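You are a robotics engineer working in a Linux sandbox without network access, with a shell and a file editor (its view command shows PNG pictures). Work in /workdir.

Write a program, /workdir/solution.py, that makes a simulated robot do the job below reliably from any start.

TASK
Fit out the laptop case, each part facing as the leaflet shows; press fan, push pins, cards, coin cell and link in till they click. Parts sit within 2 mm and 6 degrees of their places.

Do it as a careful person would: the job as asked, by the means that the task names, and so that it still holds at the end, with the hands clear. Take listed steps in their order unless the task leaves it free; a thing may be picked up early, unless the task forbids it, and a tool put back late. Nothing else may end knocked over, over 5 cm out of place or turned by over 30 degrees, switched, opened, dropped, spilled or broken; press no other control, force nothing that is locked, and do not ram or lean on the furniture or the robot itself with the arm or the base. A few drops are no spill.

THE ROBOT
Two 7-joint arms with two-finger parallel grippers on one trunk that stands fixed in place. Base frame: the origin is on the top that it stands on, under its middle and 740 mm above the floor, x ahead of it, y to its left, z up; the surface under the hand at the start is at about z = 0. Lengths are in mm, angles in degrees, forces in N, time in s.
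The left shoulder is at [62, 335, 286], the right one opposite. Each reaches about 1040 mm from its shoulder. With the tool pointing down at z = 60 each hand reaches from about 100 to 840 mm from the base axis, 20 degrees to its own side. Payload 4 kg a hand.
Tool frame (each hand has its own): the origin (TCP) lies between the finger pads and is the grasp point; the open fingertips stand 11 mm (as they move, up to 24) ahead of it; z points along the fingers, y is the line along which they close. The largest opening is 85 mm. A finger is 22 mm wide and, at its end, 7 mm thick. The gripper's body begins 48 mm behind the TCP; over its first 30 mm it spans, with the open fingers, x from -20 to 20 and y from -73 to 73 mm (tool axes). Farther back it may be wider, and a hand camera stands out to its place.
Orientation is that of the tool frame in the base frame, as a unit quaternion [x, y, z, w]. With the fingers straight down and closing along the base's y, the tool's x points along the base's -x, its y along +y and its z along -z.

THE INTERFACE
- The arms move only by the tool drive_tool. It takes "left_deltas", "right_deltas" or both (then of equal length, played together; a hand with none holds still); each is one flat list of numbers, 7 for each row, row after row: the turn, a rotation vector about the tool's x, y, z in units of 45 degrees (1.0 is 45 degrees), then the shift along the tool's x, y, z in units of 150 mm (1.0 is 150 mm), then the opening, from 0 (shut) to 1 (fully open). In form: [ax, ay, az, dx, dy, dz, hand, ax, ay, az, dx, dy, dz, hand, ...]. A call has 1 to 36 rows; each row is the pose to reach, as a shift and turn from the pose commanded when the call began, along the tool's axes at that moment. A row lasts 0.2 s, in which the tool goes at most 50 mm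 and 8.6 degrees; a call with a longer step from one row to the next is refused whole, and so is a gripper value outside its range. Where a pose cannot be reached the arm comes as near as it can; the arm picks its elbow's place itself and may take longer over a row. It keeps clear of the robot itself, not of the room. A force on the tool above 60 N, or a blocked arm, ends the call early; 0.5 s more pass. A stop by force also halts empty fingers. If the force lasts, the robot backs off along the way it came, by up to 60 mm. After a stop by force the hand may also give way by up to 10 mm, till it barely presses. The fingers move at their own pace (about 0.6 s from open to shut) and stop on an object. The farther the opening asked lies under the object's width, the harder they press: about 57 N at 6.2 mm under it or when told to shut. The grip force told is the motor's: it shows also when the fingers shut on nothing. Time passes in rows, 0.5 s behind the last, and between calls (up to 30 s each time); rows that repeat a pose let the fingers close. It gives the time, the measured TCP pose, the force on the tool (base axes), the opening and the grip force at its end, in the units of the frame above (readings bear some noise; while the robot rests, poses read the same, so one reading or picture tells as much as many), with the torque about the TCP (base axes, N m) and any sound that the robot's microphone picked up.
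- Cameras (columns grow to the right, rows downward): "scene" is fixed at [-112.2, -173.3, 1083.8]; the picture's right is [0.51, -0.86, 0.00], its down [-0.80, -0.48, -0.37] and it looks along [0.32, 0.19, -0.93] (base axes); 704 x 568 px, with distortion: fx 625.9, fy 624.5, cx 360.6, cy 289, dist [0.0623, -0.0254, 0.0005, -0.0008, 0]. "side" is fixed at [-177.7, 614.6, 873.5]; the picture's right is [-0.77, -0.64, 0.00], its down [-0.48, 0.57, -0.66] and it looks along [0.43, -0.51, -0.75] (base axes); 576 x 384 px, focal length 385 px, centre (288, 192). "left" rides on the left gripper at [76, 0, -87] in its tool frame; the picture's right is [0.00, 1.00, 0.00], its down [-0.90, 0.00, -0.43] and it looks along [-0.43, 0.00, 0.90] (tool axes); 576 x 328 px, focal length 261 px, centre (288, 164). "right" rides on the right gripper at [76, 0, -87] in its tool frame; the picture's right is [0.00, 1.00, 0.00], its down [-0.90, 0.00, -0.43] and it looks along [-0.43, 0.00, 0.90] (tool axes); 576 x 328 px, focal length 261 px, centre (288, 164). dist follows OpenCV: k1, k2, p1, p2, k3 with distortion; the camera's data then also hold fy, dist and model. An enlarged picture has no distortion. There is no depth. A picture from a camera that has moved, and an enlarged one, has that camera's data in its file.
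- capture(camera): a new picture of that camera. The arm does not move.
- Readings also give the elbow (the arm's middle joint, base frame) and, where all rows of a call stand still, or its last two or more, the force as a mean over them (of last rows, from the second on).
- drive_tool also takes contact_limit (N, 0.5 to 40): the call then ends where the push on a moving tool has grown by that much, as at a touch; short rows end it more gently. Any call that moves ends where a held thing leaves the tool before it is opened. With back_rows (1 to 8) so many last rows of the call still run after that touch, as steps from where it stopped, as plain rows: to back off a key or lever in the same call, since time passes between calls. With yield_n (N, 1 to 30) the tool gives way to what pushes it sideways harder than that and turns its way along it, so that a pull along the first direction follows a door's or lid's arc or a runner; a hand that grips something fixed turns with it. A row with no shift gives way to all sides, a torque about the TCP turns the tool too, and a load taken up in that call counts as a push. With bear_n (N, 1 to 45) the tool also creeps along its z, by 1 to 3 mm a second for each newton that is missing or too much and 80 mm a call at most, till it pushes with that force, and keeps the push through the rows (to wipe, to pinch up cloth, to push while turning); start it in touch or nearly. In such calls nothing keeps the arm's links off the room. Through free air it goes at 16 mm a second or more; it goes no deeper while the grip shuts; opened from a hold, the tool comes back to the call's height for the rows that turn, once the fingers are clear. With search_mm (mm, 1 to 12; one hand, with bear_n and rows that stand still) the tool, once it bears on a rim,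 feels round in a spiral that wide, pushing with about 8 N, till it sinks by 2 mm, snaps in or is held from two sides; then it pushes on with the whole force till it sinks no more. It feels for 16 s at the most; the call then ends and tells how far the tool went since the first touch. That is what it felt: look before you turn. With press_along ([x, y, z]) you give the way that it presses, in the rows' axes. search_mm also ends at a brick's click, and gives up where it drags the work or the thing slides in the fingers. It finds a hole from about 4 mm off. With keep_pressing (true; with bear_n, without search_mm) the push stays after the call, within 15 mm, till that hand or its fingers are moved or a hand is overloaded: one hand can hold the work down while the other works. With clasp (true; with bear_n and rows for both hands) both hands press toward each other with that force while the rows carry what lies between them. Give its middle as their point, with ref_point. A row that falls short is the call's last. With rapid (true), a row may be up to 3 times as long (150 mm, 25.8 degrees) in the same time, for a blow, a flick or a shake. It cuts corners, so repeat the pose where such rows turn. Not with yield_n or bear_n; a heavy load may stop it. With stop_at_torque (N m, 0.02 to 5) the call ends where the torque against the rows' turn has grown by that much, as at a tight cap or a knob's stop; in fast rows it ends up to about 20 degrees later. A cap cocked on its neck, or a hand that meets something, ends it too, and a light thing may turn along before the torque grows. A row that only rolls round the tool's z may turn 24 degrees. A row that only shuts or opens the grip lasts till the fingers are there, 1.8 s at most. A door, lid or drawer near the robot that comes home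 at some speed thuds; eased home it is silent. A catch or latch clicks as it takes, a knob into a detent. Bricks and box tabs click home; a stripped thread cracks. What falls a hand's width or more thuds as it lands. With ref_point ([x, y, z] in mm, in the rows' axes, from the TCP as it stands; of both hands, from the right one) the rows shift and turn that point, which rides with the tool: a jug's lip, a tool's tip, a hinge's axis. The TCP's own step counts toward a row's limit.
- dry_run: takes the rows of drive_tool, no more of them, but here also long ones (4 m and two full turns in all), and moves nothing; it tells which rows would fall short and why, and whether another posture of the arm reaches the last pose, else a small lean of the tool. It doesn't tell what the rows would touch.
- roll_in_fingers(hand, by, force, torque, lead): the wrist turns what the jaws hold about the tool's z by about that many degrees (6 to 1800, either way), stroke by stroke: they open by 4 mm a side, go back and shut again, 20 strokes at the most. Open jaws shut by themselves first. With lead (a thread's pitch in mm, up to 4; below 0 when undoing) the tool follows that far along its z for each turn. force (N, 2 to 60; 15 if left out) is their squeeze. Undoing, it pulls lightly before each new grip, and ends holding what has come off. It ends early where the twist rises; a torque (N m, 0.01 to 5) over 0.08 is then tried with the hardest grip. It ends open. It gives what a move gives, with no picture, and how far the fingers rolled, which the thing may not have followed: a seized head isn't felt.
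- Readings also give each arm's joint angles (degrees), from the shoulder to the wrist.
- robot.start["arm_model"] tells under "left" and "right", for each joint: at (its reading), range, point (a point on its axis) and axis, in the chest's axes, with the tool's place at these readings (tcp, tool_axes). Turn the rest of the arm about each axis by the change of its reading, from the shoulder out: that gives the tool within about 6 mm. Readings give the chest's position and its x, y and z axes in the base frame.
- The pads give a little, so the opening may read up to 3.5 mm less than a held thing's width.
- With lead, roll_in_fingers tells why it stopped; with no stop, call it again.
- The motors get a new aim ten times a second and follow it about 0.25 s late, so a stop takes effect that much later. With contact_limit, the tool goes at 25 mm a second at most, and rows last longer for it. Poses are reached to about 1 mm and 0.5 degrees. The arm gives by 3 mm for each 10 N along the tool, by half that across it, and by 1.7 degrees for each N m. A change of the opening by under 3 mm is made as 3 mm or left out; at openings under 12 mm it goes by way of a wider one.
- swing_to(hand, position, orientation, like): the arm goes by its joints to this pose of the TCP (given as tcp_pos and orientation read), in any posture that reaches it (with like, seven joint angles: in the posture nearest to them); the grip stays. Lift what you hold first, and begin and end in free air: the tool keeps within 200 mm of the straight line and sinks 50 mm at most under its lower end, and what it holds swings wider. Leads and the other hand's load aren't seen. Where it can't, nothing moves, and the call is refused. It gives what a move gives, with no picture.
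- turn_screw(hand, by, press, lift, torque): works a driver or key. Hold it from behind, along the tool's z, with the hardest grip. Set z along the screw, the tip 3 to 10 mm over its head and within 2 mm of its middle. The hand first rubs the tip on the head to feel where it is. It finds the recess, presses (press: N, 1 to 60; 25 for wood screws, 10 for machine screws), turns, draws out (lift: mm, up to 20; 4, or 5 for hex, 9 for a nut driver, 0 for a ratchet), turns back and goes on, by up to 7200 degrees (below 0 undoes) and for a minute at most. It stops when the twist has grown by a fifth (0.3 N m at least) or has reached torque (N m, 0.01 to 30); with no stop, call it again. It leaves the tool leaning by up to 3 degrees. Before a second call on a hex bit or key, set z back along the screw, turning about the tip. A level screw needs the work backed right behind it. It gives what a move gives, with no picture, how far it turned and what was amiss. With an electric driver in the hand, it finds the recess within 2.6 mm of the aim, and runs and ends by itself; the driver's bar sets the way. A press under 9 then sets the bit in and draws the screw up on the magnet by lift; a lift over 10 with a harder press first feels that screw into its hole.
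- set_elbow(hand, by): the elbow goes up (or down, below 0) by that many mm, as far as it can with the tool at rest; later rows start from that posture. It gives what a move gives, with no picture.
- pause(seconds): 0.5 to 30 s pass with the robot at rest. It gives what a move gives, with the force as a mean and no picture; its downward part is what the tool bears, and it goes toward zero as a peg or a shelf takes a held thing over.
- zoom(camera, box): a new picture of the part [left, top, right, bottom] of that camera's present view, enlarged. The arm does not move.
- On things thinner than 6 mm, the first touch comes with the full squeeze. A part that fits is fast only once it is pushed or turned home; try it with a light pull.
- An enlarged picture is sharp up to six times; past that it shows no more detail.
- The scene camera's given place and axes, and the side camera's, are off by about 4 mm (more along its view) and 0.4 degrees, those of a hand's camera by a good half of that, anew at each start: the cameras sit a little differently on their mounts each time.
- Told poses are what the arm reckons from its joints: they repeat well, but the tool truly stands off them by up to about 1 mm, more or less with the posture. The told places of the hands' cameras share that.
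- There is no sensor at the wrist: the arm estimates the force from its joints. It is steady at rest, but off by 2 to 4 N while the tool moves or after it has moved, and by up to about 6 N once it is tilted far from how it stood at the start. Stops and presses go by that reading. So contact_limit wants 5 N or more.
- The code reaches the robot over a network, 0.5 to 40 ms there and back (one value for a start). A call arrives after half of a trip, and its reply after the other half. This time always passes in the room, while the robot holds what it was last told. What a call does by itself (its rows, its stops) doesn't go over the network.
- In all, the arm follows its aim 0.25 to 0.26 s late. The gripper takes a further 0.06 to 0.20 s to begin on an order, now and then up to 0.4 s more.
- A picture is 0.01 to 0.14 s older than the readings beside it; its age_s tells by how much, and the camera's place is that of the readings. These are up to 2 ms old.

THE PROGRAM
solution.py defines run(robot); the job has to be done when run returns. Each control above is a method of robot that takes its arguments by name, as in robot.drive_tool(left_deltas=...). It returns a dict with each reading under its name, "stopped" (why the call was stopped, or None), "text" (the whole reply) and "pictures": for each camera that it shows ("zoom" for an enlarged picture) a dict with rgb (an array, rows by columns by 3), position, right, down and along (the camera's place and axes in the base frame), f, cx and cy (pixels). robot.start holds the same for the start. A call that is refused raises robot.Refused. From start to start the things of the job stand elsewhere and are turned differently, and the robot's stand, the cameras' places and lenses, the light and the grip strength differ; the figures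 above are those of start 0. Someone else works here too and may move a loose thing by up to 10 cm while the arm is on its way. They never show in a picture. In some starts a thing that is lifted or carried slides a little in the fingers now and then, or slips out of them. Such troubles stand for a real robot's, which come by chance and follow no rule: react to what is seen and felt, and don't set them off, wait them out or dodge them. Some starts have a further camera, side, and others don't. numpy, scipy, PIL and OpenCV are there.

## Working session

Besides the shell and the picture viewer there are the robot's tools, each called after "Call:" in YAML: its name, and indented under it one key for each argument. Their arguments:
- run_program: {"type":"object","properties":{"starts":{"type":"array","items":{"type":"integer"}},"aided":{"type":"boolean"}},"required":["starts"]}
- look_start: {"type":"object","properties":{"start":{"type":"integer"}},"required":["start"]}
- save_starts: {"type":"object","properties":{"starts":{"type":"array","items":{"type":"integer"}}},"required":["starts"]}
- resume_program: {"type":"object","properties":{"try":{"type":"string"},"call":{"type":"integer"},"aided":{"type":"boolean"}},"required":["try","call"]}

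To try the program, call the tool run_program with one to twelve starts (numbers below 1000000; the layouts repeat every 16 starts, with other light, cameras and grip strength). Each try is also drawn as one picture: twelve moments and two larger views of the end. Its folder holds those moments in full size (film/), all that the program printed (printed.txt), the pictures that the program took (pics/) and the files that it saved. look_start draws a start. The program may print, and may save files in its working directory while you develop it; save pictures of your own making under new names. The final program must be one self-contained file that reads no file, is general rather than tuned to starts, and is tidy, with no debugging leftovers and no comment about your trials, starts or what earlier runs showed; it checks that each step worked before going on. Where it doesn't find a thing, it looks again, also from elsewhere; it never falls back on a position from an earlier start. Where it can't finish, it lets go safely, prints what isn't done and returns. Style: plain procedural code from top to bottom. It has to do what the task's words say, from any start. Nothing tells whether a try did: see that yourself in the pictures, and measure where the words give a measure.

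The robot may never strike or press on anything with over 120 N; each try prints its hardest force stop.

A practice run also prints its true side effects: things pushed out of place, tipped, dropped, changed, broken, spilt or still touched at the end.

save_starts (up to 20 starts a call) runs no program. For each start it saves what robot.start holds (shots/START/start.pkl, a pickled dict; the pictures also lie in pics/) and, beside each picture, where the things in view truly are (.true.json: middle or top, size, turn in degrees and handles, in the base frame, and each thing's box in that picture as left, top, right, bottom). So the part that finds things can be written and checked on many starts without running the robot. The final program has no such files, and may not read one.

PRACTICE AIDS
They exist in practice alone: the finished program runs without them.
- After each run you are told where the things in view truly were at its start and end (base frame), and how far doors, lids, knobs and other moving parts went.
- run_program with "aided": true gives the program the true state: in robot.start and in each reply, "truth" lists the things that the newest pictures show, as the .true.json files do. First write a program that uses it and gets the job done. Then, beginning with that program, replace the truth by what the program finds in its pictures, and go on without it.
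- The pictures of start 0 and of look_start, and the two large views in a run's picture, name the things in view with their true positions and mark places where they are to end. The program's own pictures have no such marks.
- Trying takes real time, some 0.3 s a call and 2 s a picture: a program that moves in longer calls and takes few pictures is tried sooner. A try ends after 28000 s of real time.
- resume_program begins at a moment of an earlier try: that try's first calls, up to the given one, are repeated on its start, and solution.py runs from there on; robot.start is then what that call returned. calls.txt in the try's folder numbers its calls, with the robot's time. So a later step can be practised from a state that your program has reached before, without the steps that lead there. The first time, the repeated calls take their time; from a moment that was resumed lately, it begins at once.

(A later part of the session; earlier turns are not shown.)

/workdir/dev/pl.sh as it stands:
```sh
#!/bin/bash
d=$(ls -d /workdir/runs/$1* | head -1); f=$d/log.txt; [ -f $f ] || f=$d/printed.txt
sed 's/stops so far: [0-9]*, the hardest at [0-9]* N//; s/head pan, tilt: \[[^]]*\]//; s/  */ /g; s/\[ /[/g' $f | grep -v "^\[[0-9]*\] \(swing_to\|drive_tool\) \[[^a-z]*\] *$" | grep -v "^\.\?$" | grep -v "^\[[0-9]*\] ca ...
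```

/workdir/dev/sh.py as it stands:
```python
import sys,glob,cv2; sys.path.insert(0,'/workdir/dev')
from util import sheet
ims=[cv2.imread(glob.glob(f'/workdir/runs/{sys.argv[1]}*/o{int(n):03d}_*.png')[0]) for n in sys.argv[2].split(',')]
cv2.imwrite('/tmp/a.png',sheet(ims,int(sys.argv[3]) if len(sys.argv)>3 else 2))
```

```bash
cd /workdir; for r in 013 017_start0 017_start10; do echo $r; bash dev/pl.sh $r 100 | awk '/======/{n=$4} /picked/{printf "%s %s/%s; ", n,$3,$4} /held thing left/{printf "<<LEFT>> "}'; echo; done; bash dev/pl.sh 017_start0 150 | awk '/^\[2188\]/,/^\[2306\]/' | grep "lower\|inhand"; bash dev/pl.sh 017_start0 150 | awk '/^\[2503\]/,/^\[2550\]/' | grep "lower\|inhand";  bash dev/pl.sh 017_start0 150 | awk '/====== 15/,/^\[2993\]/' | grep "lower\|inhand\|locate"; bash dev/pl.sh 017_start0 150 | awk '/====== 12/,/====== 13/' | grep "lower\|inhand\|locate"
```

```text
013
speaker 22.0/16.7; hinge 40.0/17.2; hinge 40.0/17.0; port 43.9/17.6; touchpad 40.0/17.0; fan 52.0/16.8; sink 10.0/27.6; pin 10.8/22.7; pin 10.8/23.9; pin 10.8/24.5; memory 30.0/16.4; memory 30.0/17.9; <<LEFT>> storage 22.0/17.2; link 14.0/19.4; battery 54.0/17.5; 
017_start0
speaker 21.8/16.1; speaker 21.8/15.7; hinge 40.0/15.8; hinge 40.0/16.5; port 42.5/6.2; port 42.5/5.1; touchpad 40.0/16.6; fan 52.2/15.8; sink 10.0/32.8; pin 10.7/29.1; pin 10.7/28.7; pin 10.0/28.3; memory 30.0/16.6; memory 30.0/16.9; coin 20.0/15.7; storage 21.8/16.5; link 14.1/16.8; radio 21.8/16.1; radio 21.8/15.8; battery 54.0/21.9; 
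017_start10
speaker 22.0/16.3; speaker 22.0/16.1; hinge 40.0/16.4; hinge 40.0/16.7; port 44.0/16.1; touchpad 40.0/16.3; fan 52.0/16.0; sink 10.0/34.7; pin 10.8/28.4; memory 30.0/15.9; memory 30.0/15.8; coin 19.2/16.2; storage 22.0/16.5; link 14.0/15.7; radio 22.0/16.4; battery 54.0/16.4; 
[2193] lower short -0.22 lat [-0.57 0.48] F [0.3, 0.3, 1.5] False
[2216] inhand 166 pin [-0.3 -0.45 -0.26 -0.05 -1.24 -0.12] [0.75]
[2221] lower short 3.62 lat [-0.51 -0.52] F [1.7, 0.0, 1.5] True
[2222] inhand 168 pin [-0.17 -0.01 -0.23 -0.02 0.19 -0. ] [0.75]
[2227] lower short 4.09 lat [-0.21 -0.56] F [2.0, 0.6, 1.5] True
[2228] inhand 170 pin [-0.2 0.02 -0.2 -0.02 0.06 0.04] [0.82]
[2233] lower short 4.29 lat [-0.51 -0.33] F [1.1, -0.4, 1.4] True
[2248] lower short 0.7 lat [0.15 0.16] F [-0.4, 0.0, 2.5] False
[2277] lower short 0.19 lat [0.23 0.1 ] F [0.9, 0.9, -1.7] False
[2289] inhand 174 pin [-0.1 0.11 -0.5 -0. 0.25 0.01] [0.75]
[2294] lower short 8.87 lat [-0.94 0.48] F [1.3, 1.9, 0.0] True
[2294] inhand 176 pin [-0.97 -0.05 -1.66 -0. -8.95 -0.05] [0.83]
[2296] inhand 178 pin [-0.3 -0.02 -0.13 0.01 -0.05 -0.02] [0.8]
[2299] lower short 3.05 lat [0.16 0.72] F [-0.6, 0.8, 2.7] False
[2300] inhand 180 pin [-0.25 -0.02 -0.18 -0.01 0.09 -0.04] [0.81]
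[2301] inhand 182 pin [0.1 0.08 0.08 0.01 -0.18 0.05] [0.75]
[2304] lower short 2.8 lat [0.25 0.2 ] F [0.4, 0.0, 3.4] False
[2320] lower short -0.57 lat [0.39 -0.52] F [1.2, 0.7, -1.1] False
[2386] lower short 3.94 lat [0.14 -0.44] F [-0.5, -0.4, -0.6] True
[2399] lower short 3.33 lat [0.48 -0.43] F [1.8, 0.5, 4.4] False
[2413] lower short 1.96 lat [0.17 -0.54] F [-0.1, 0.2, 4.2] False
[2427] lower short 3.19 lat [-0.14 -0.15] F [0.0, 0.4, -0.5] True
[2440] lower short 3.32 lat [0.3 -0.45] F [1.0, 0.7, 0.8] True
[2455] lower short 2.73 lat [0.82 -0.06] F [2.1, 0.5, -1.4] True
[2485] lower short 1.27 lat [-0.39 -0.29] F [-1.4, 0.1, 2.5] False
[2496] lower short 1.53 lat [0.56 -0.67] F [0.8, 0.6, 1.4] False
[2508] lower short 0.95 lat [-0.28 -0.57] F [0.1, 0.3, 1.2] False
[2522] inhand 207 pin [0.19 0.22 -0.26 -0. 0.29 0.08] [0.77]
[2527] lower short 9.42 lat [-1.15 1.47] F [0.9, -0.5, 0.0] True
[2528] inhand 209 pin [-0.65 0.04 -1.51 -0.03 -9.2 0.01] [0.88]
[2530] inhand 211 pin [-0.22 -0.04 0.01 -0. -0.33 -0.04] [0.77]
[2532] lower short 0.17 lat [-0.85 0.34] F [-1.9, 1.7, -2.0] False
[2555] lower short 0.1 lat [-0.58 -0.15] F [0.5, 0.5, -2.6] False
[2600] lower short 0.18 lat [0.38 0.66] F [0.2, 0.7, 2.0] False
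[2615] inhand 221 memory [-0.31 -0. 0.1 0.02 0.18 0.02] [0.86]
[2618] lower short 0.21 lat [-0.3 -0.28] F [0.6, -0.6, 1.6] False
[2631] lower short 0.46 lat [0.27 -0.17] F [-1.0, -1.3, 1.7] True
[2668] lower short 0.14 lat [-0.16 -0.27] F [1.2, -0.1, 2.2] False
[2677] inhand 231 memory [0.36 0. 0.1 -0.05 -0.2 0.09] [0.87]
[2680] lower short 0.14 lat [-0.31 0.18] F [0.2, -0.7, 1.9] False
[2693] lower short 0.49 lat [0.65 0.42] F [0.1, -0.1, 3.3] False
[2732] lower short 0.42 lat [-0.32 -0.11] F [-1.9, -0.2, -2.0] False
[2743] inhand 241 coin [-0.44 0.01 -0.09 -0.01 -0.45 -0.07] [0.66]
[2746] lower short 0.06 lat [0.17 -0.42] F [-0.6, 0.3, -0.4] False
[2760] lower short 0.01 lat [0.51 -0.27] F [0.3, 0.4, -2.0] False
[2799] lower short -0.54 lat [-0.35 -0.15] F [0.3, 0.9, 3.1] False
[2808] inhand 251 storage [-0.44 -0.02 0.03 -0.06 -0.16 0.03] [0.87]
[2810] lower short 0.43 lat [0.12 -0.34] F [0.3, -0.2, 2.4] False
[2824] lower short 0.58 lat [-0.2 -0.4] F [-0.8, 0.5, 4.7] False
[2860] lower short -0.17 lat [0.36 -0.51] F [-0.2, -0.7, 2.6] False
[2869] inhand 263 link [0.13 -0.03 0.02 -0.08 -0.16 0.12] [0.72]
[2872] lower short 0.05 lat [0.05 -0.51] F [-0.6, 0.4, 2.1] False
[2886] lower short 1.71 lat [0.31 0.64] F [-0.9, 1.2, 6.4] False
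[2927] lower short 0.72 lat [0.49 -0.48] F [-0.2, 0.3, -1.7] False
[2934] inhand 273 radio [0.03 -0.41 -0.22 1.93 -0.23 -0.16] [0.89]
[2936] inhand 275 radio [0.02 -0.13 -0.16 0.06 -0.27 -0.03] [0.86]
[2938] lower short -0.47 lat [-0.71 0.25] F [-1.2, 1.0, -3.1] False
[2974] lower short -0.23 lat [0.24 0.2 ] F [-0.8, -0.2, 1.5] False
[2980] inhand 282 radio [0.02 0.39 -0.18 -1.64 -0.02 -0.33] [0.84]
[2982] inhand 284 radio [0.01 -0.08 -0.26 -0.84 -0.03 -0.22] [0.87]
[2984] lower short 0.01 lat [0.35 0.07] F [0.3, -1.4, 1.3] False
[2999] lower short 0.8 lat [-0.04 -0.11] F [0.6, -1.0, 3.3] False
[3035] lower short -0.09 lat [0.54 0.04] F [0.2, -0.6, 1.8] False
[3046] inhand 294 battery [0.17 0.35 0.26 -0.22 -0.53 0.04] [0.96]
[3049] lower short 0.43 lat [-0.02 -0.21] F [2.2, -0.3, 1.7] False
[3215] lower short -0.24 lat [-0.13 -0.63] F [0.8, -0.4, 2.1] False
[2508] lower short 0.95 lat [-0.28 -0.57] F [0.1, 0.3, 1.2] False
[2522] inhand 207 pin [0.19 0.22 -0.26 -0. 0.29 0.08] [0.77]
[2527] lower short 9.42 lat [-1.15 1.47] F [0.9, -0.5, 0.0] True
[2528] inhand 209 pin [-0.65 0.04 -1.51 -0.03 -9.2 0.01] [0.88]
[2530] inhand 211 pin [-0.22 -0.04 0.01 -0. -0.33 -0.04] [0.77]
[2532] lower short 0.17 lat [-0.85 0.34] F [-1.9, 1.7, -2.0] False
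[2921] locate 272 radio 0.76 [302.8 -327.2 13.8] yaw -88 lean 0.9 moved 1 TRUE(302,-327,15 yaw -88 tilt 0 z[13, 17])
[2927] lower short 0.72 lat [0.49 -0.48] F [-0.2, 0.3, -1.7] False
[2934] inhand 273 radio [0.03 -0.41 -0.22 1.93 -0.23 -0.16] [0.89]
[2936] inhand 275 radio [0.02 -0.13 -0.16 0.06 -0.27 -0.03] [0.86]
[2938] lower short -0.47 lat [-0.71 0.25] F [-1.2, 1.0, -3.1] False
[2969] locate 281 radio 0.86 [275.2 -68.4 18.6] yaw -82 lean 2.0 moved 1 TRUE(275,-69,21 yaw -82 tilt 0 z[19, 23])
[2974] lower short -0.23 lat [0.24 0.2 ] F [-0.8, -0.2, 1.5] False
[2980] inhand 282 radio [0.02 0.39 -0.18 -1.64 -0.02 -0.33] [0.84]
[2982] inhand 284 radio [0.01 -0.08 -0.26 -0.84 -0.03 -0.22] [0.87]
[2984] lower short 0.01 lat [0.35 0.07] F [0.3, -1.4, 1.3] False
[2728] locate 240 coin 0.9 [304.7 -388.9 13.8] yaw -88 lean 2.0 moved 2 TRUE(304,-389,15 yaw -88 tilt 0 z[13, 16])
[2732] lower short 0.42 lat [-0.32 -0.11] F [-1.9, -0.2, -2.0] False
[2743] inhand 241 coin [-0.44 0.01 -0.09 -0.01 -0.45 -0.07] [0.66]
[2746] lower short 0.06 lat [0.17 -0.42] F [-0.6, 0.3, -0.4] False
[2760] lower short 0.01 lat [0.51 -0.27] F [0.3, 0.4, -2.0] False
```

```bash
cd /workdir; bash dev/pl.sh 017_start10 170 | grep -v "lower short\|picked\|inhand\|drive_tool .*snap\|act FAILED" | awk '/====== 8/{p=1} /====== 10/{p=0} /astray/{p=1} {if(!p || c++<26) print}' | grep -v "seek [a-oq-z]\|seek port" | grep -v "locate [0-9]* [a-z]* 0.[789]" | head -100
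```

```text
[31] fix left [1.99 1.07 0.22 -0. -0.07 0.2 ]
[48] fix right [-1.4 0.6 1.43 -0.03 0.03 0.02]
[133] seek pin 0.92(45,-150,18) 0.74(127,-223,8)
[133] case [233.96 199.13 -0. 0. -0. -89.88] leaflet [-30. 195. 0. 0. 0. 3.]
[133] ====== 0 speaker
[172] PLAN left tilt 30 cost 4.25 (0, 0, True) rise 0.0 
[204] CHECK 7 [0.93 -0.43 0.73] [0.95 0.88] TRUE(169,334,16 yaw -90 tilt 0 z[11, 20])
[204] ====== 1 speaker
[219] PLAN left tilt 0 cost 0.48 (0, 0, True) rise 0.0 
[247] CHECK 14 [0.57 -0.04 0.46] [0.97 0.95] TRUE(169,66,16 yaw -90 tilt 0 z[11, 20])
[247] ====== 2 hinge
[259] PLAN left tilt 19 cost 2.28 (0, 0, True) rise 0.0 
[282] CHECK 21 [0.82 -0.28 3.85] [0.74 0.68] TRUE(327,322,16 yaw -90 tilt 0 z[11, 20])
[282] ====== 3 hinge
[290] locate 23 hinge 0.69 [119. 538.5 14.3] yaw -98 lean 2.1 moved 4 TRUE(123,539,18 yaw -99 tilt 0 z[13, 22])
[290] PLAN left tilt 22 cost 3.28 (0, 0, True) rise 0.0 
[318] CHECK 30 [0.43 -0.09 1.68] [0.86 0.7 ] TRUE(327,78,16 yaw -90 tilt 0 z[11, 20])
[318] ====== 4 port
[336] PLAN right tilt 0 cost 0.14 (0, 0, True) rise 0.0 
[343] failed: the grip did not take
[349] PLAN right tilt 0 cost 2.5 (0, 1, True) rise 0.0 
[377] CHECK 41 [0.56 0.03 0.97] [0.75 0.82] TRUE(263,75,17 yaw -90 tilt 0 z[13, 20])
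[377] ====== 5 touchpad
[390] PLAN right tilt 8 cost 1.61 (0, 0, True) rise 0.0 
[417] CHECK 48 [0.47 -0.18 1.13] [0.92 0.87] TRUE(169,200,13 yaw -90 tilt 0 z[11, 14])
[417] ====== 6 fan
[428] PLAN right tilt 30 cost 4.28 (0, 0, True) rise 0.0 
[453] CHECK 55 [0.58 1.48 0.76] [0.88 0.86] TRUE(253,324,17 yaw -90 tilt 0 z[12, 21])
[471] press right True [-1 -3 5]@[0.3 0.2 0.4] [-2 -5 17]@[0.3 0.1 0.2] [-2 -7 20]@[0.3 0.2 0.1] [-2 -7 22]@[0.2 0. -0.9]SNAP
[476] CHECK 58 [0.22 0.44 1.1 ] [0.91 0.9 ] TRUE(253,324,16 yaw -90 tilt 0 z[11, 20])
[476] ====== 7 sink
[489] PLAN left tilt 13 cost 1.61 (0, 0, True) rise 0.0 
[521] CHECK 65 [0.41 0.03 0.92] [0.91 0.83] TRUE(295,296,17 yaw -90 tilt 0 z[11, 24])
[521] ====== 8 pin
[536] locate 67 pin 0.68 [45.5 -149.1 6.2] yaw 44 lean 4.9 moved 1 TRUE(47,-147,6 yaw -137 tilt 90 z[0, 11])
[536] PLAN left tilt 8 cost 1.45 square rise 0.0 
[576] swing_to [247.28 -364.25 456.2 ] [-1.2, 0.3, 1.1] | stopped (left hand): the force on the tool passed its limit at 64 N (the readings are from after the stop); the 
[576] two_views FAILED stopped on the way
[576] check FAILED stopped on the way
[576] failed: stopped on the way
[604] locate 73 pin 0.6 [126.4 -222.1 0.2] yaw -150 lean 71.8 moved 2 TRUE(129,-221,7 yaw 133 tilt 180 z[0, 14])
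[640] locate 75 pin 0.5 [128. -221.7 10. ] yaw -42 lean 86.6 moved 2 TRUE(129,-221,7 yaw 133 tilt 180 z[0, 14])
[668] seek pin 0.70(128,-222,8) 0.32(230,-131,8)
[697] PLAN left tilt 56 cost 11.33 0 rise 0.0 ('stage', array([396., 195.]))
[702] failed: the fingers met something
[715] PLAN left tilt 57 cost 11.1 1 rise 0.0 ('stage', array([396., 195.]))
[721] failed: the fingers met something
[746] locate 82 pin 0.46 [128.5 -221.5 9.2] yaw -77 lean 89.1 moved 1 TRUE(129,-221,7 yaw 133 tilt 180 z[0, 14])
[784] seek pin 0.32(230,-131,8) 0.49(129,-222,8) 0.36(145,-247,6)
[809] locate 85 pin 0.39 [128.3 -221.3 9.5] yaw -101 lean 90.8 moved 1 TRUE(129,-221,7 yaw 133 tilt 180 z[0, 14])
[847] seek pin 0.32(230,-131,8) 0.34(129,-222,8) 0.45(147,-247,5)
[870] locate 88 pin 0.29 [146.8 -247.4 2.8] yaw -103 lean 35.3 moved 0 TRUE(129,-221,7 yaw 133 tilt 180 z[0, 14])
[909] seek pin 0.32(230,-131,8) 0.34(128,-222,8) 0.78(254,-86,8) 0.40(246,-137,20) 0.29(193,-174,5)
[946] locate 91 pin 0.38 [250.4 -93. 19.7] yaw -17 lean 81.3 moved 8 TRUE(129,-221,7 yaw 133 tilt 180 z[0, 14])
[982] seek pin 0.34(128,-222,8) 0.87(259,-68,20) 0.47(252,-93,19) 0.53(256,59,18) 0.49(320,61,21)
[1002] locate 94 pin 0.44 [247.1 44.2 14.9] yaw 91 lean 6.8 moved 17 TRUE(129,-221,7 yaw 133 tilt 180 z[0, 14])
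[2277] ====== 10 memory
[2309] PLAN right tilt 0 cost 1.0 (0, 0, True) rise 0.0 
[2338] CHECK 200 [0.36 1.3 1.25] [0.88 0.93] TRUE(309,182,19 yaw -90 tilt 0 z[17, 20])
[2360] press right True [-1 -1 10]@[0.3 0.3 -0.1] [-2 -4 29]@[0.2 0.2 -0.7] [-2 -4 34]@[0.2 0.2 -0.9] [-3 -4 36]@[-0.2 -0.1 -1.5]SNAP
[2365] CHECK 203 [0.16 0.3 1.01] [0.95 0.87] TRUE(309,182,17 yaw -90 tilt 0 z[16, 19])
[2365] ====== 11 memory
[2380] PLAN right tilt 0 cost 0.93 (0, 0, True) rise 0.0 
[2402] CHECK 210 [0.37 1.63 1.29] [0.86 0.88] TRUE(264,182,19 yaw -90 tilt 0 z[17, 20])
[2424] press right True [-1 1 9]@[0. 0.9 0. ] [-3 -4 35]@[-0.1 0.9 -0.6] [-4 -4 38]@[-0.1 0.8 -0.7] [-3 -4 40]@[-0.4 0.6 -1.6]SNAP
[2429] CHECK 213 [0.13 -0.18 0.24] [0.95 0.93] TRUE(263,182,17 yaw -90 tilt 0 z[16, 19])
[2429] ====== 12 coin
[2443] PLAN right tilt 8 cost 2.03 (0, 0, True) rise 0.0 
[2450] failed: the grip did not take
[2487] PLAN right tilt 8 cost 2.6 (1, 0, True) rise 0.0 
[2494] failed: the grip did not take
[2521] PLAN right tilt 8 cost 4.6 (2, 0, True) rise 0.0 
[2547] CHECK 230 [0.31 1.4 1.83] [0.9 0.92] TRUE(229,263,18 yaw -91 tilt 0 z[17, 20])
[2559] press right True [-1 -2 10]@[0.6 0.5 0.7] [-1 -3 11]@[0.3 -0.3 -0.6]SNAP
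[2564] CHECK 233 [0.16 0.96 2.04] [0.95 0.91] TRUE(229,262,17 yaw -91 tilt 0 z[16, 19])
[2564] ====== 13 storage
[2572] PLAN right tilt 0 cost 0.21 (0, 0, True) rise 0.0 
[2594] CHECK 240 [0.43 0.92 0.15] [0.98 0.87] TRUE(223,193,19 yaw -90 tilt 0 z[17, 20])
[2612] press right True [-2 0 7]@[-0.2 0.6 0. ] [-3 -4 22]@[-0.2 0.5 -0.4] [-4 -5 25]@[-0.2 0.4 -0.5] [-3 -6 28]@[-0.2 -0.1 -1.4]SNAP
[2616] CHECK 243 [0.26 -0.1 0.78] [0.98 0.83] TRUE(223,192,17 yaw -90 tilt 0 z[16, 19])
[2616] ====== 14 link
[2641] PLAN left tilt 0 cost 0.3 (0, 0, True) rise 0.0 
[2665] CHECK 250 [0.57 2.26 2.03] [0.69 0.91] TRUE(244,104,21 yaw -90 tilt 0 z[18, 24])
[2679] press left True [-2 2 9]@[0.4 -0.2 0.8] [-2 2 17]@[0.4 -0.1 0.6] [-2 3 22]@[0.1 -0.3 0.5] [-3 3 25]@[0.3 -0.1 -0.3]SNAP
[2684] CHECK 253 [0.38 1.06 3.54] [0.67 0.88] TRUE(243,104,20 yaw -90 tilt 0 z[17, 23])
[2684] ====== 15 radio
[2696] PLAN left tilt 0 cost 2.55 (0, 0, True) rise 0.0 
[2722] CHECK 260 [1.1 2.1 0.18] [0.79 0.84] TRUE(275,82,20 yaw -92 tilt 0 z[18, 22])
[2738] press left True [-1 2 6]@[0.9 -0.9 -0.2] [-3 4 24]@[0.6 -0.7 -0.8] [-2 5 29]@[0.6 -0.7 -1. ] [-2 4 34]@[0.7 -0.9 -1.8]SNAP
[2742] CHECK 263 [1.01 -0.42 2.85] [0.82 0.83] TRUE(274,82,19 yaw -92 tilt 0 z[17, 20])
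[2742] ====== 16 battery
[2757] PLAN left tilt 21 cost 3.46 (0, 0, True) rise 0.0 
[2795] CHECK 270 [0.99 0.09 0.47] [0.93 0.73] TRUE(170,194,18 yaw -90 tilt 1 z[14, 22])
```

```bash
cd /workdir; python3 dev/sh.py 017_start0 167,171,175,177,212,131 2
```

```text
(no output)
```

View /tmp/a.png

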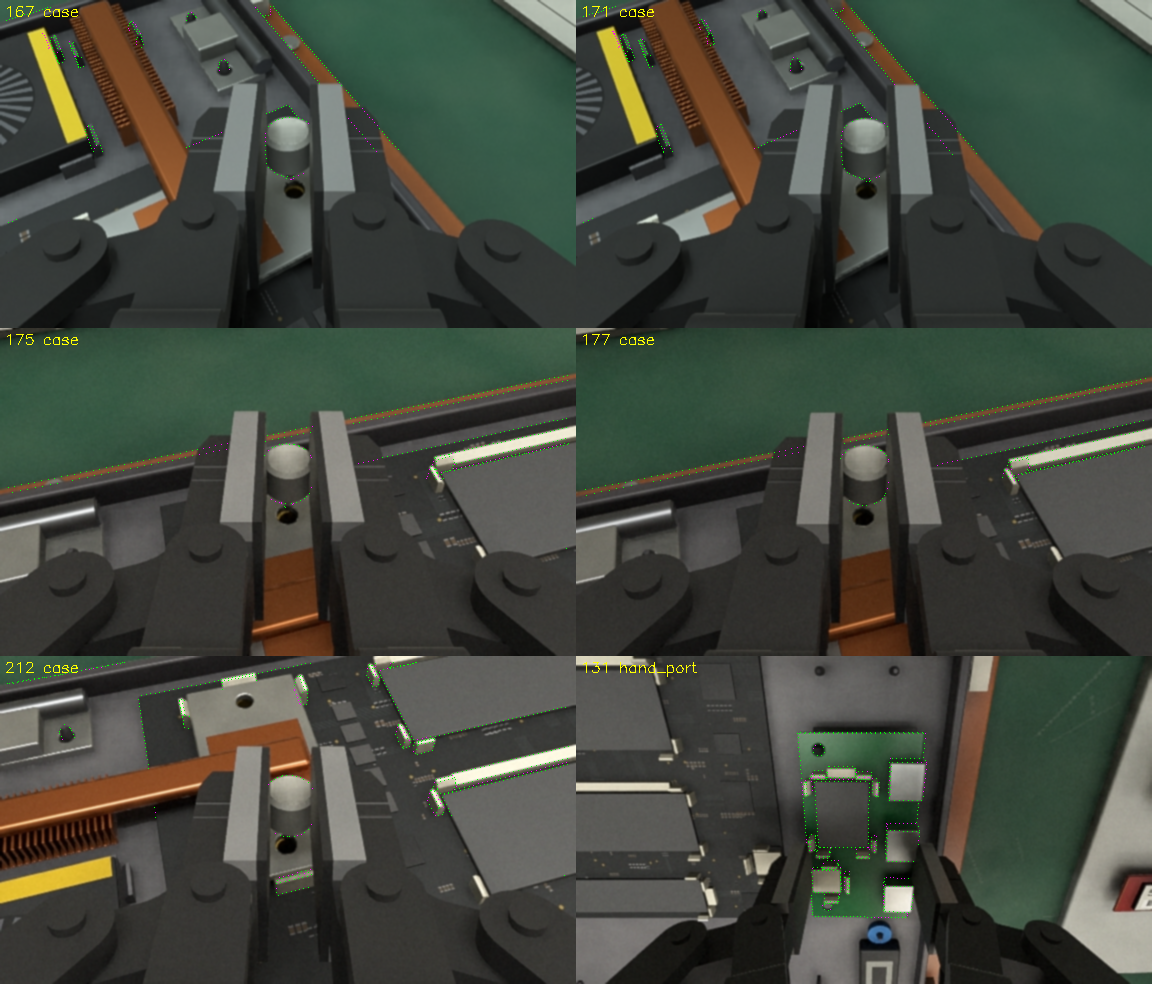

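```bash
cd /workdir; wc -l src/*.py dev/*.py; cat src/a_head.py src/b_shapes.py
```

```text
    95 src/a_head.py
   202 src/b_shapes.py
   231 src/c_arm.py
   130 src/d_see.py
   168 src/e_find.py
   224 src/f_plan.py
   186 src/g_look.py
   287 src/h_job.py
    74 src/i_run.py
    61 dev/ba.py
    46 dev/ba2.py
    33 dev/base.py
    23 dev/cal.py
     1 dev/cases.py
    16 dev/e1.py
    17 dev/e2.py
    22 dev/e3.py
    56 dev/e4.py
    26 dev/e5.py
    33 dev/e6.py
    20 dev/e7.py
    29 dev/edges.py
   167 dev/kin.py
    64 dev/lib.py
    47 dev/mk.py
    44 dev/models.py
    38 dev/parts.py
     6 dev/parts0.py
    28 dev/pv.py
    33 dev/r1.py
    20 dev/rp.py
   116 dev/see.py
     4 dev/sh.py
    87 dev/shapes.py
    46 dev/t1.py
    26 dev/t2.py
    23 dev/t3.py
   109 dev/tail.py
    25 dev/util.py
     5 dev/v1.py
     8 dev/v2.py
    19 dev/v3.py
    20 dev/v4.py
    20 dev/v5.py
     8 dev/v6.py
    14 dev/v7.py
     7 dev/v8.py
  2964 total
"""Fits out the laptop case in the leaflet's order, guided by the hand cameras.

Every thing is a small model of convex bodies. Models are found in overview pictures, fitted to the edges
of close pictures, and then picked, set on their seats, pressed and checked one after the other.
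Lengths are in mm and angles in degrees; poses are 4 x 4 matrices in the base frame.
"""
from itertools import count, islice, product

import cv2
import numpy as np
from numpy.linalg import inv, norm
from scipy.spatial import ConvexHull
from scipy.spatial.transform import Rotation

S = {}
SIDE = {'left': 1, 'right': -1}
OTHER = {'left': 'right', 'right': 'left'}


class Failed(Exception):
    """A step did not work; the caller looks again and tries anew."""


class Refusal(Failed):
    """The robot would not take an order."""


# ---------------------------------------------------------------- poses

def turn(axis, degrees=1.0):
    return cv2.Rodrigues(np.asarray(axis, float) * np.radians(degrees))[0]


def rotvec(R):
    return Rotation.from_matrix(R).as_rotvec(degrees=True)


def frame(R=np.eye(3), p=(0, 0, 0)):
    T = np.eye(4)
    T[:3, :3], T[:3, 3] = R, p
    return T


def shift(x, y, z):
    return frame(p=(x, y, z))


def rx(a):
    return frame(turn((1, 0, 0), a))


def ry(a):
    return frame(turn((0, 1, 0), a))


def rz(a):
    return frame(turn((0, 0, 1), a))


def apply(T, P):
    return np.asarray(P, float) @ T[:3, :3].T + T[:3, 3]


def gap(A, B):
    """The shift and the turn that lead from pose A to pose B, in A's axes."""
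    D = inv(A) @ B
    return np.r_[D[:3, 3], rotvec(D[:3, :3])]


def nudge(d):
    return frame(turn(d[3:]), d[:3])


def unit(v):
    return v / (norm(v, axis=-1, keepdims=True) + 1e-9)


def heading(v):
    return np.degrees(np.arctan2(v[1], v[0]))


def lean(T):
    """How far a pose's z is from upright."""
    return np.degrees(np.arccos(np.clip(T[2, 2], -1, 1)))


def raised(T, by):
    return shift(0, 0, by) @ T


def pointing(yaw, tilt=0.0):
    """A tool that points down with its camera toward yaw; a tilt above 0 swings the fingers toward the camera."""
    return rz(yaw) @ ry(-tilt) @ rx(180)


# ---------------------------------------------------------------- models

def solid(points, colour, crisp=True):
    """A convex body with its planes and edges. Only a crisp body shows edges inside its outline."""
    points = np.asarray(points, float)
    hull = ConvexHull(points)
    planes, face = np.unique(hull.equations.round(4) + 0.0, axis=0, return_inverse=True)
    edges = []
    for i, (corners, neighbours) in enumerate(zip(hull.simplices, hull.neighbors)):
        for k, j in enumerate(neighbours):
            if i < j and face[i] != face[j]:
                one, other = planes[face[i], :3], planes[face[j], :3]
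                edges.append([*points[np.delete(corners, k)].ravel(), *one, *other, crisp and one @ other < 0.75])
    return dict(points=points, planes=planes, edges=np.array(edges), colour=colour)


def oblong(x, y, w, d):
    return np.array([(-w, -d), (w, -d), (w, d), (-w, d)]) / 2 + (x, y)


def circle(x, y, r, n=24):
    a = np.arange(n) * 2 * np.pi / n
    return np.c_[np.cos(a), np.sin(a)] * r * (1 + 3.3 / n ** 2) + (x, y)


def rounded(w, d, radii):
    """An oblong with its corners rounded, counterclockwise from the upper right one."""
    corners = []
    for k, (corner, r) in enumerate(zip(((1, 1), (-1, 1), (-1, -1), (1, -1)), radii)):
        a = np.radians(90 * k + np.linspace(0, 90, 5))
        corners.append(np.multiply(corner, (w / 2 - r, d / 2 - r)) + r * np.c_[np.cos(a), np.sin(a)])
    return np.vstack(corners)


def level(outline, z):
    return np.c_[outline, np.full(len(outline), z)]


def prism(outline, z0, z1, colour):
    return solid(np.r_[level(outline, z0), level(outline, z1)], colour)


def level_rings(rings, n):
    return np.vstack([level(circle(0, 0, r, n), z) for r, z in rings])


def lathed(x, y, rings, colour, n=24):
    return solid(level_rings(rings, n) + (x, y, 0), colour, False)


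def box(x, y, w, d, z0, z1, colour, bevel=0.0):
    if not bevel:
        return prism(oblong(x, y, w, d), z0, z1, colour)
    b = 2 * bevel
    rings = [(w - b, d - b, z) for z in (z0, z1)]
    rings += [(w - u, d - v, z) for u, v in ((0, b), (b, 0)) for z in (z0 + bevel, z1 - bevel)]
    return solid(np.vstack([level(oblong(x, y, u, v), z) for u, v, z in rings]), colour, False)


def mark(outline, z, colour):
    """A print, or the rim of a hole, on a level face."""
    points, up = level(outline, z), np.tile((0, 0, 1, 0, 0, 1, 1), (len(outline), 1))
    return dict(prism(outline, z - 0.2, z + 0.01, colour), edges=np.c_[points, np.roll(points, 1, 0), up])


def lug(x, y, facing, length, z0, z1, colour):
    """A chamfered guide whose inner face is at (x, y) and looks along the given angle."""
    side = [(0, z0), (-2, z0), (-2, z1), (-1.2, z1), (0, z1 - 1.6)]
    points = [(u, v, z) for u, z in side for v in (-length / 2, length / 2)]
    return solid(apply(shift(x, y, 0) @ rz(facing), points), colour)


def corner_lugs(x, y, w, d, play, inset, length, z0, z1, colour):
    lugs = []
    for u in (-1, 1):
        for v in (-1, 1):
            lugs.append(lug(x + u * (w / 2 + play), y + v * (d / 2 - inset), 90 + 90 * u, length, z0, z1, colour))
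            lugs.append(lug(x + u * (w / 2 - inset), y + v * (d / 2 + play), -90 * v, length, z0, z1, colour))
    return lugs


def peg(x, y, top):
    return lathed(x, y, ((1.6, FLOOR), (1.6, top - 2), (0.6, top)), 'dark', 12)


def model(solids):
    joined = {key: np.vstack([s[key] for s in solids]) for key in ('points', 'planes', 'edges')}
    return dict(joined, solids=solids, first=np.cumsum([0] + [len(s['planes']) for s in solids[:-1]]))


FLOOR, BOARD = 11.0, 13.5


def case_solids():
    """The case in its jig: x to the right and y upward as in the leaflet, z from the bench."""
    s = [box(0, 0.7, 347, 238.6, 0, 8, 'orange'), box(0, 1, 316, 210, 8, FLOOR, 'grey'), box(0, 36, 176, 126, FLOOR, BOARD, 'dark')]
    for y in (75, 29):
        s += [mark(oblong(18, y, 65.8, 27.8), 15.3, 'dark'), box(18, y + 17.25, 55.7, 3.5, BOARD, 15.8, 'white')]
        s += corner_lugs(18, y, 68, 30, 0.25, 3, 5.1, BOARD, 18.1, 'white')
    s += [mark(oblong(8, -11, 77.8, 19.8), 15.3, 'dark'), box(50.45, -11, 4, 10, BOARD, 15.8, 'white')]
    s += corner_lugs(8, -11, 80, 22, 0.25, 3, 5.1, BOARD, 18.1, 'white')
    s += [prism(circle(-62, -5, 9.5), BOARD, 15.5, 'white')]
    s += [box(-58, 61, 23.9, 23.9, BOARD, 16.85, 'green'), mark(oblong(-58, 61, 12.1, 10.1), 16.95, 'metal')]
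    s += [box(81.5, 9, 12, 12, 14.7, 16.5, 'white'), lug(73.7, 9, 0, 8.1, 14.7, 19.3, 'white')]
    s += [box(125, y, 39.7, d, FLOOR, 12.7, 'grey') for y, d in ((65, 7.7), (25, 19.6), (-7, 7.7))]
    s += [peg(110, y, 19.1) for y in (65, -7)]
    s += corner_lugs(-124.05, 19, 52, 52, 0.4, 4.5, 8, FLOOR, 16, 'grey')
    s += corner_lugs(0, -65, 84, 40, 0.35, 3.5, 6, FLOOR, 13.45, 'grey')
    for u in (-1, 1):
        s += [prism(circle(-58, 61 + 23 * u, 5.05), BOARD, 17, 'yellow'), mark(circle(-58, 61 + 23 * u, 2.3), 17, 'dark')]
        s += [lug(-58, 61 + 30.35 * u, -90 * u, 10.1, BOARD, 20.05, 'white')]
        s += [lug(79.5, 9 + 7.3 * u, -90 * u, 6.1, 14.7, 19.3, 'white'), lug(-140.05, 61 + 8.5 * u, -90 * u, 8, FLOOR, 16, 'grey')]
        s += [peg(u * x, y, 18.7) for x, y in ((135, 88.5), (109, 88.5), (134, -37), (134, -93))]
        s += [box(72 * u, -65, 11.7, 39.7, FLOOR, 14.3, 'grey'), lug(98.5 * u, -81, 90 + 90 * u, 14, FLOOR, 19, 'grey')]
        s += [box(158 * u, 1, 4, 208, 8, 20, 'dark', 0.6), box(0, 0.85 + 105.35 * u, 320.2, 4, 8, 20, 'dark', 0.6)]
        for v in (-1, 1):
            s += [lug(-62 + 7.25 * u, -5 + 7.25 * v, heading((-u, -v)), 5, BOARD, 17.8, 'white')]
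            s += [lug(-58 + 16.35 * u, 61 + 25 * v, 90 + 90 * u, 6.1, BOARD, 20.05, 'white')]
            s += [lug(84 * u, -65 + 27.5 * v, -90 * v, 14, FLOOR, 19, 'grey')]
            s += [box(165 * u, 0.8 + 94.2 * v, 6.55, 26.1, 8, 15.05, 'white'), box(146.5 * u, 0.8 + 113.2 * v, 26.1, 6.55, 8, 15.05, 'white')]
    return s


def port_solids():
    s = [box(0, 0, 44, 84, 0, 1.6, 'green'), box(-7, 11.2, 19.9, 27.9, 1.6, 3.7, 'dark'), box(-7, 28.5, 10, 3.5, 1.6, 4.1, 'white')]
    s += corner_lugs(-7, 11.2, 22, 30, 0.3, 3, 5.1, 1.6, 6.55, 'white')
    s += [box(-14.5, -20, 12, 12, 1.6, 3.8, 'white'), lug(-6.7, -20, 180, 8.1, 1.6, 6.6, 'white')]
    s += [lug(-12.5, -20 + 7.3 * v, -90 * v, 6.1, 1.6, 6.6, 'white') for v in (-1, 1)]
    s += [box(16.2, y, 11.9, 13.8, 1.6, 7.4, 'metal') for y in (-26.4, 0, 26.4)]
    return s + [mark(circle(-15, y, 2.05), 1.6, 'hole') for y in (-36, 36)]


SHAPES = {name: model(solids) for name, solids in dict(
    case=case_solids(),
    port=port_solids(),
    leaflet=[solid(apply(rx(59.3), box(0, 149, 424, 298, -2, 0, 'white')['points']), 'white', False)],
    stand=[lathed(0, 0, ((44, 0), (44, 70)), 'dark', 12), box(-25, 0, 190, 54, 70, 95, 'dark')]
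    + [lathed(55, y, ((44, 0), (44, 280)), 'white', 12) for y in (-330, 330)],
    speaker=[box(0, 0, 21.9, 44, 0, 8.9, 'black', 1.2), mark(oblong(0, 0, 14.1, 28.1), 9.1, 'metal'),
             mark(oblong(0, 0, 8, 20), 9.12, 'black')]
    + [s for y in (-28, 28) for s in (prism(circle(0, y, 6.2), 0, 4, 'blue'), mark(circle(0, y, 2), 4, 'hole'))],
    hinge=[box(0, 3.5, 39.6, 17.8, 0, 2, 'metal', 0.3), box(0, 1.2, 13.9, 13.1, 2, 8.6, 'metal'),
           solid([(x, y, z) for x in (-19.9, 19.9) for y, z in circle(9.85, 5, 3.5)], 'dark')]
    + [mark(circle(x, 0, 2.35), 2, 'hole') for x in (-13, 13)],
    touchpad=[box(0, 0, 84, 40, 0, 1.6, 'blue'), box(0, 0, 6, 24, 1.6, 3.4, 'white')]
    + [box(x, 0, 14.1, 14.1, 1.6, 2.9, 'dark') for x in (-18, 18)],
    fan=[prism(rounded(52, 52, (1, 1, 5, 5)), 0, 8.8, 'black'), mark(oblong(0, 23.45, 50, 5), 9, 'yellow'),
         mark(circle(0, -2.05, 7.85), 9.1, 'metal')],
    sink=[box(0, 0, 31.6, 59.8, 0, 2, 'metal', 0.3), mark(oblong(0, 0, 26.1, 26.1), 2.1, 'orange'),
          box(-40.1, 0, 104.1, 10, 2.4, 5.7, 'orange', 0.8), box(-66, 0, 51.7, 15.8, -5.9, 2.4, 'orange')]
    + [mark(circle(0, y, 2.8), 2, 'hole') for y in (-23, 23)],
    pin=[solid(apply(ry(90), level_rings(rings, n)), 'white', False)
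         for rings, n in ((((5.3, 0), (5.5, 0.2), (5.5, 7.8), (5.3, 8)), 24), (((2.05, 0), (2.05, -4.2), (1.05, -5.8)), 16))],
    memory=[box(0, 0, 68, 30, 0, 1.6, 'green'), mark(oblong(-0.2, 13.35, 65.3, 3.2), 1.6, 'yellow')]
    + [box(x, -1.95, 12, 16, 1.6, 4.1, 'dark') for x in (-24, -8, 8, 24)],
    coin=[lathed(0, 0, ((9.6, 0), (9.9, 0.3), (9.9, 2.9), (9.6, 3.2)), 'metal', 32),
          mark(oblong(0, 0, 8, 1.7), 3.2, 'dark'), mark(oblong(0, 0, 1.7, 8), 3.2, 'dark')],
    storage=[box(0, 0, 80.1, 22, 0, 1.6, 'red'), mark(oblong(38.2, 0.2, 3.5, 19.2), 1.6, 'yellow'),
             box(20, 0, 14, 14, 1.6, 3.9, 'dark'), box(-13.55, 0, 38.1, 15.1, 1.6, 4.1, 'white')],
    link=[box(0, 0, 44, 13.9, 0, 3.3, 'orange')] + [box(x, 0, 12, 11.9, 3.3, 5.6, 'black') for x in (-14.5, 14.5)],
    radio=[box(0, 0, 22.1, 30, 0, 1.6, 'blue'), mark(oblong(-0.2, 13.35, 19.3, 3.2), 1.6, 'yellow'),
           box(0, -2.85, 19, 21, 1.6, 4.1, 'metal')],
    battery=[box(0, 0, 195.9, 53.6, 0, 6, 'black', 0.6), box(107, 17.4, 5.6, 9.7, 1.4, 5, 'white'),
             mark(oblong(64.1, 18.4, 60, 15.9), 6.3, 'black')]
    + [mark(oblong(x, -7.3, 87.6, 38.4), 6, 'metal') for x in (-51.05, 51.05)]).items()}


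def tip_z(opening):
    """How far the fingertips stand ahead of the TCP."""
    return np.sqrt(57.49 ** 2 - (opening / 2 - 5.7) ** 2) - 33.0


def finger_solids(opening):
    """In the tool's frame: the two layers of each finger's pad, and last the two links that carry them."""
    outline = rounded(22, 37.5, (6, 6, 0.5, 0.5)) + (0, tip_z(opening) - 18.75)
    layers = [(s * (opening / 2 + a), s * (opening / 2 + b)) for a, b in ((0, 1.55), (1.55, 6.6)) for s in (-1, 1)]
    pads = [solid([(x, y, z) for x, z in outline for y in ys], 'dark') for ys in layers]
    return pads + [box(0, s * (opening / 2 + 15), 30, 34, -70, tip_z(opening) - 33, 'dark') for s in (-1, 1)]


def crossings(shape, points, eye):
    """For each point and each body: where the line from the point (0) to the eye (1) enters and leaves it."""
    planes = shape['planes'].astype(np.float32)
    at_point = np.float32(points) @ planes[:, :3].T + planes[:, 3] + 0.06
    slope = np.float32(eye - points) @ planes[:, :3].T
    t = -at_point / np.where(np.abs(slope) < 1e-6, 1e-6, slope)
    enter = np.maximum.reduceat(np.where(slope < -1e-6, t, 0), shape['first'], axis=1).clip(0)
    leave = np.minimum.reduceat(np.where(slope < -1e-6, 1, t), shape['first'], axis=1)
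    return enter, leave


def hidden(shape, T, points, eye):
    enter, leave = crossings(shape, apply(inv(T), points), apply(inv(T), eye))
    return (enter < leave).any(1)


def distances(shape, T, points):
    """How far each point is from a shape at the least; below 0 inside it."""
    beyond = apply(inv(T), points) @ shape['planes'][:, :3].T + shape['planes'][:, 3]
    return np.maximum.reduceat(beyond, shape['first'], axis=1).min(1)
```

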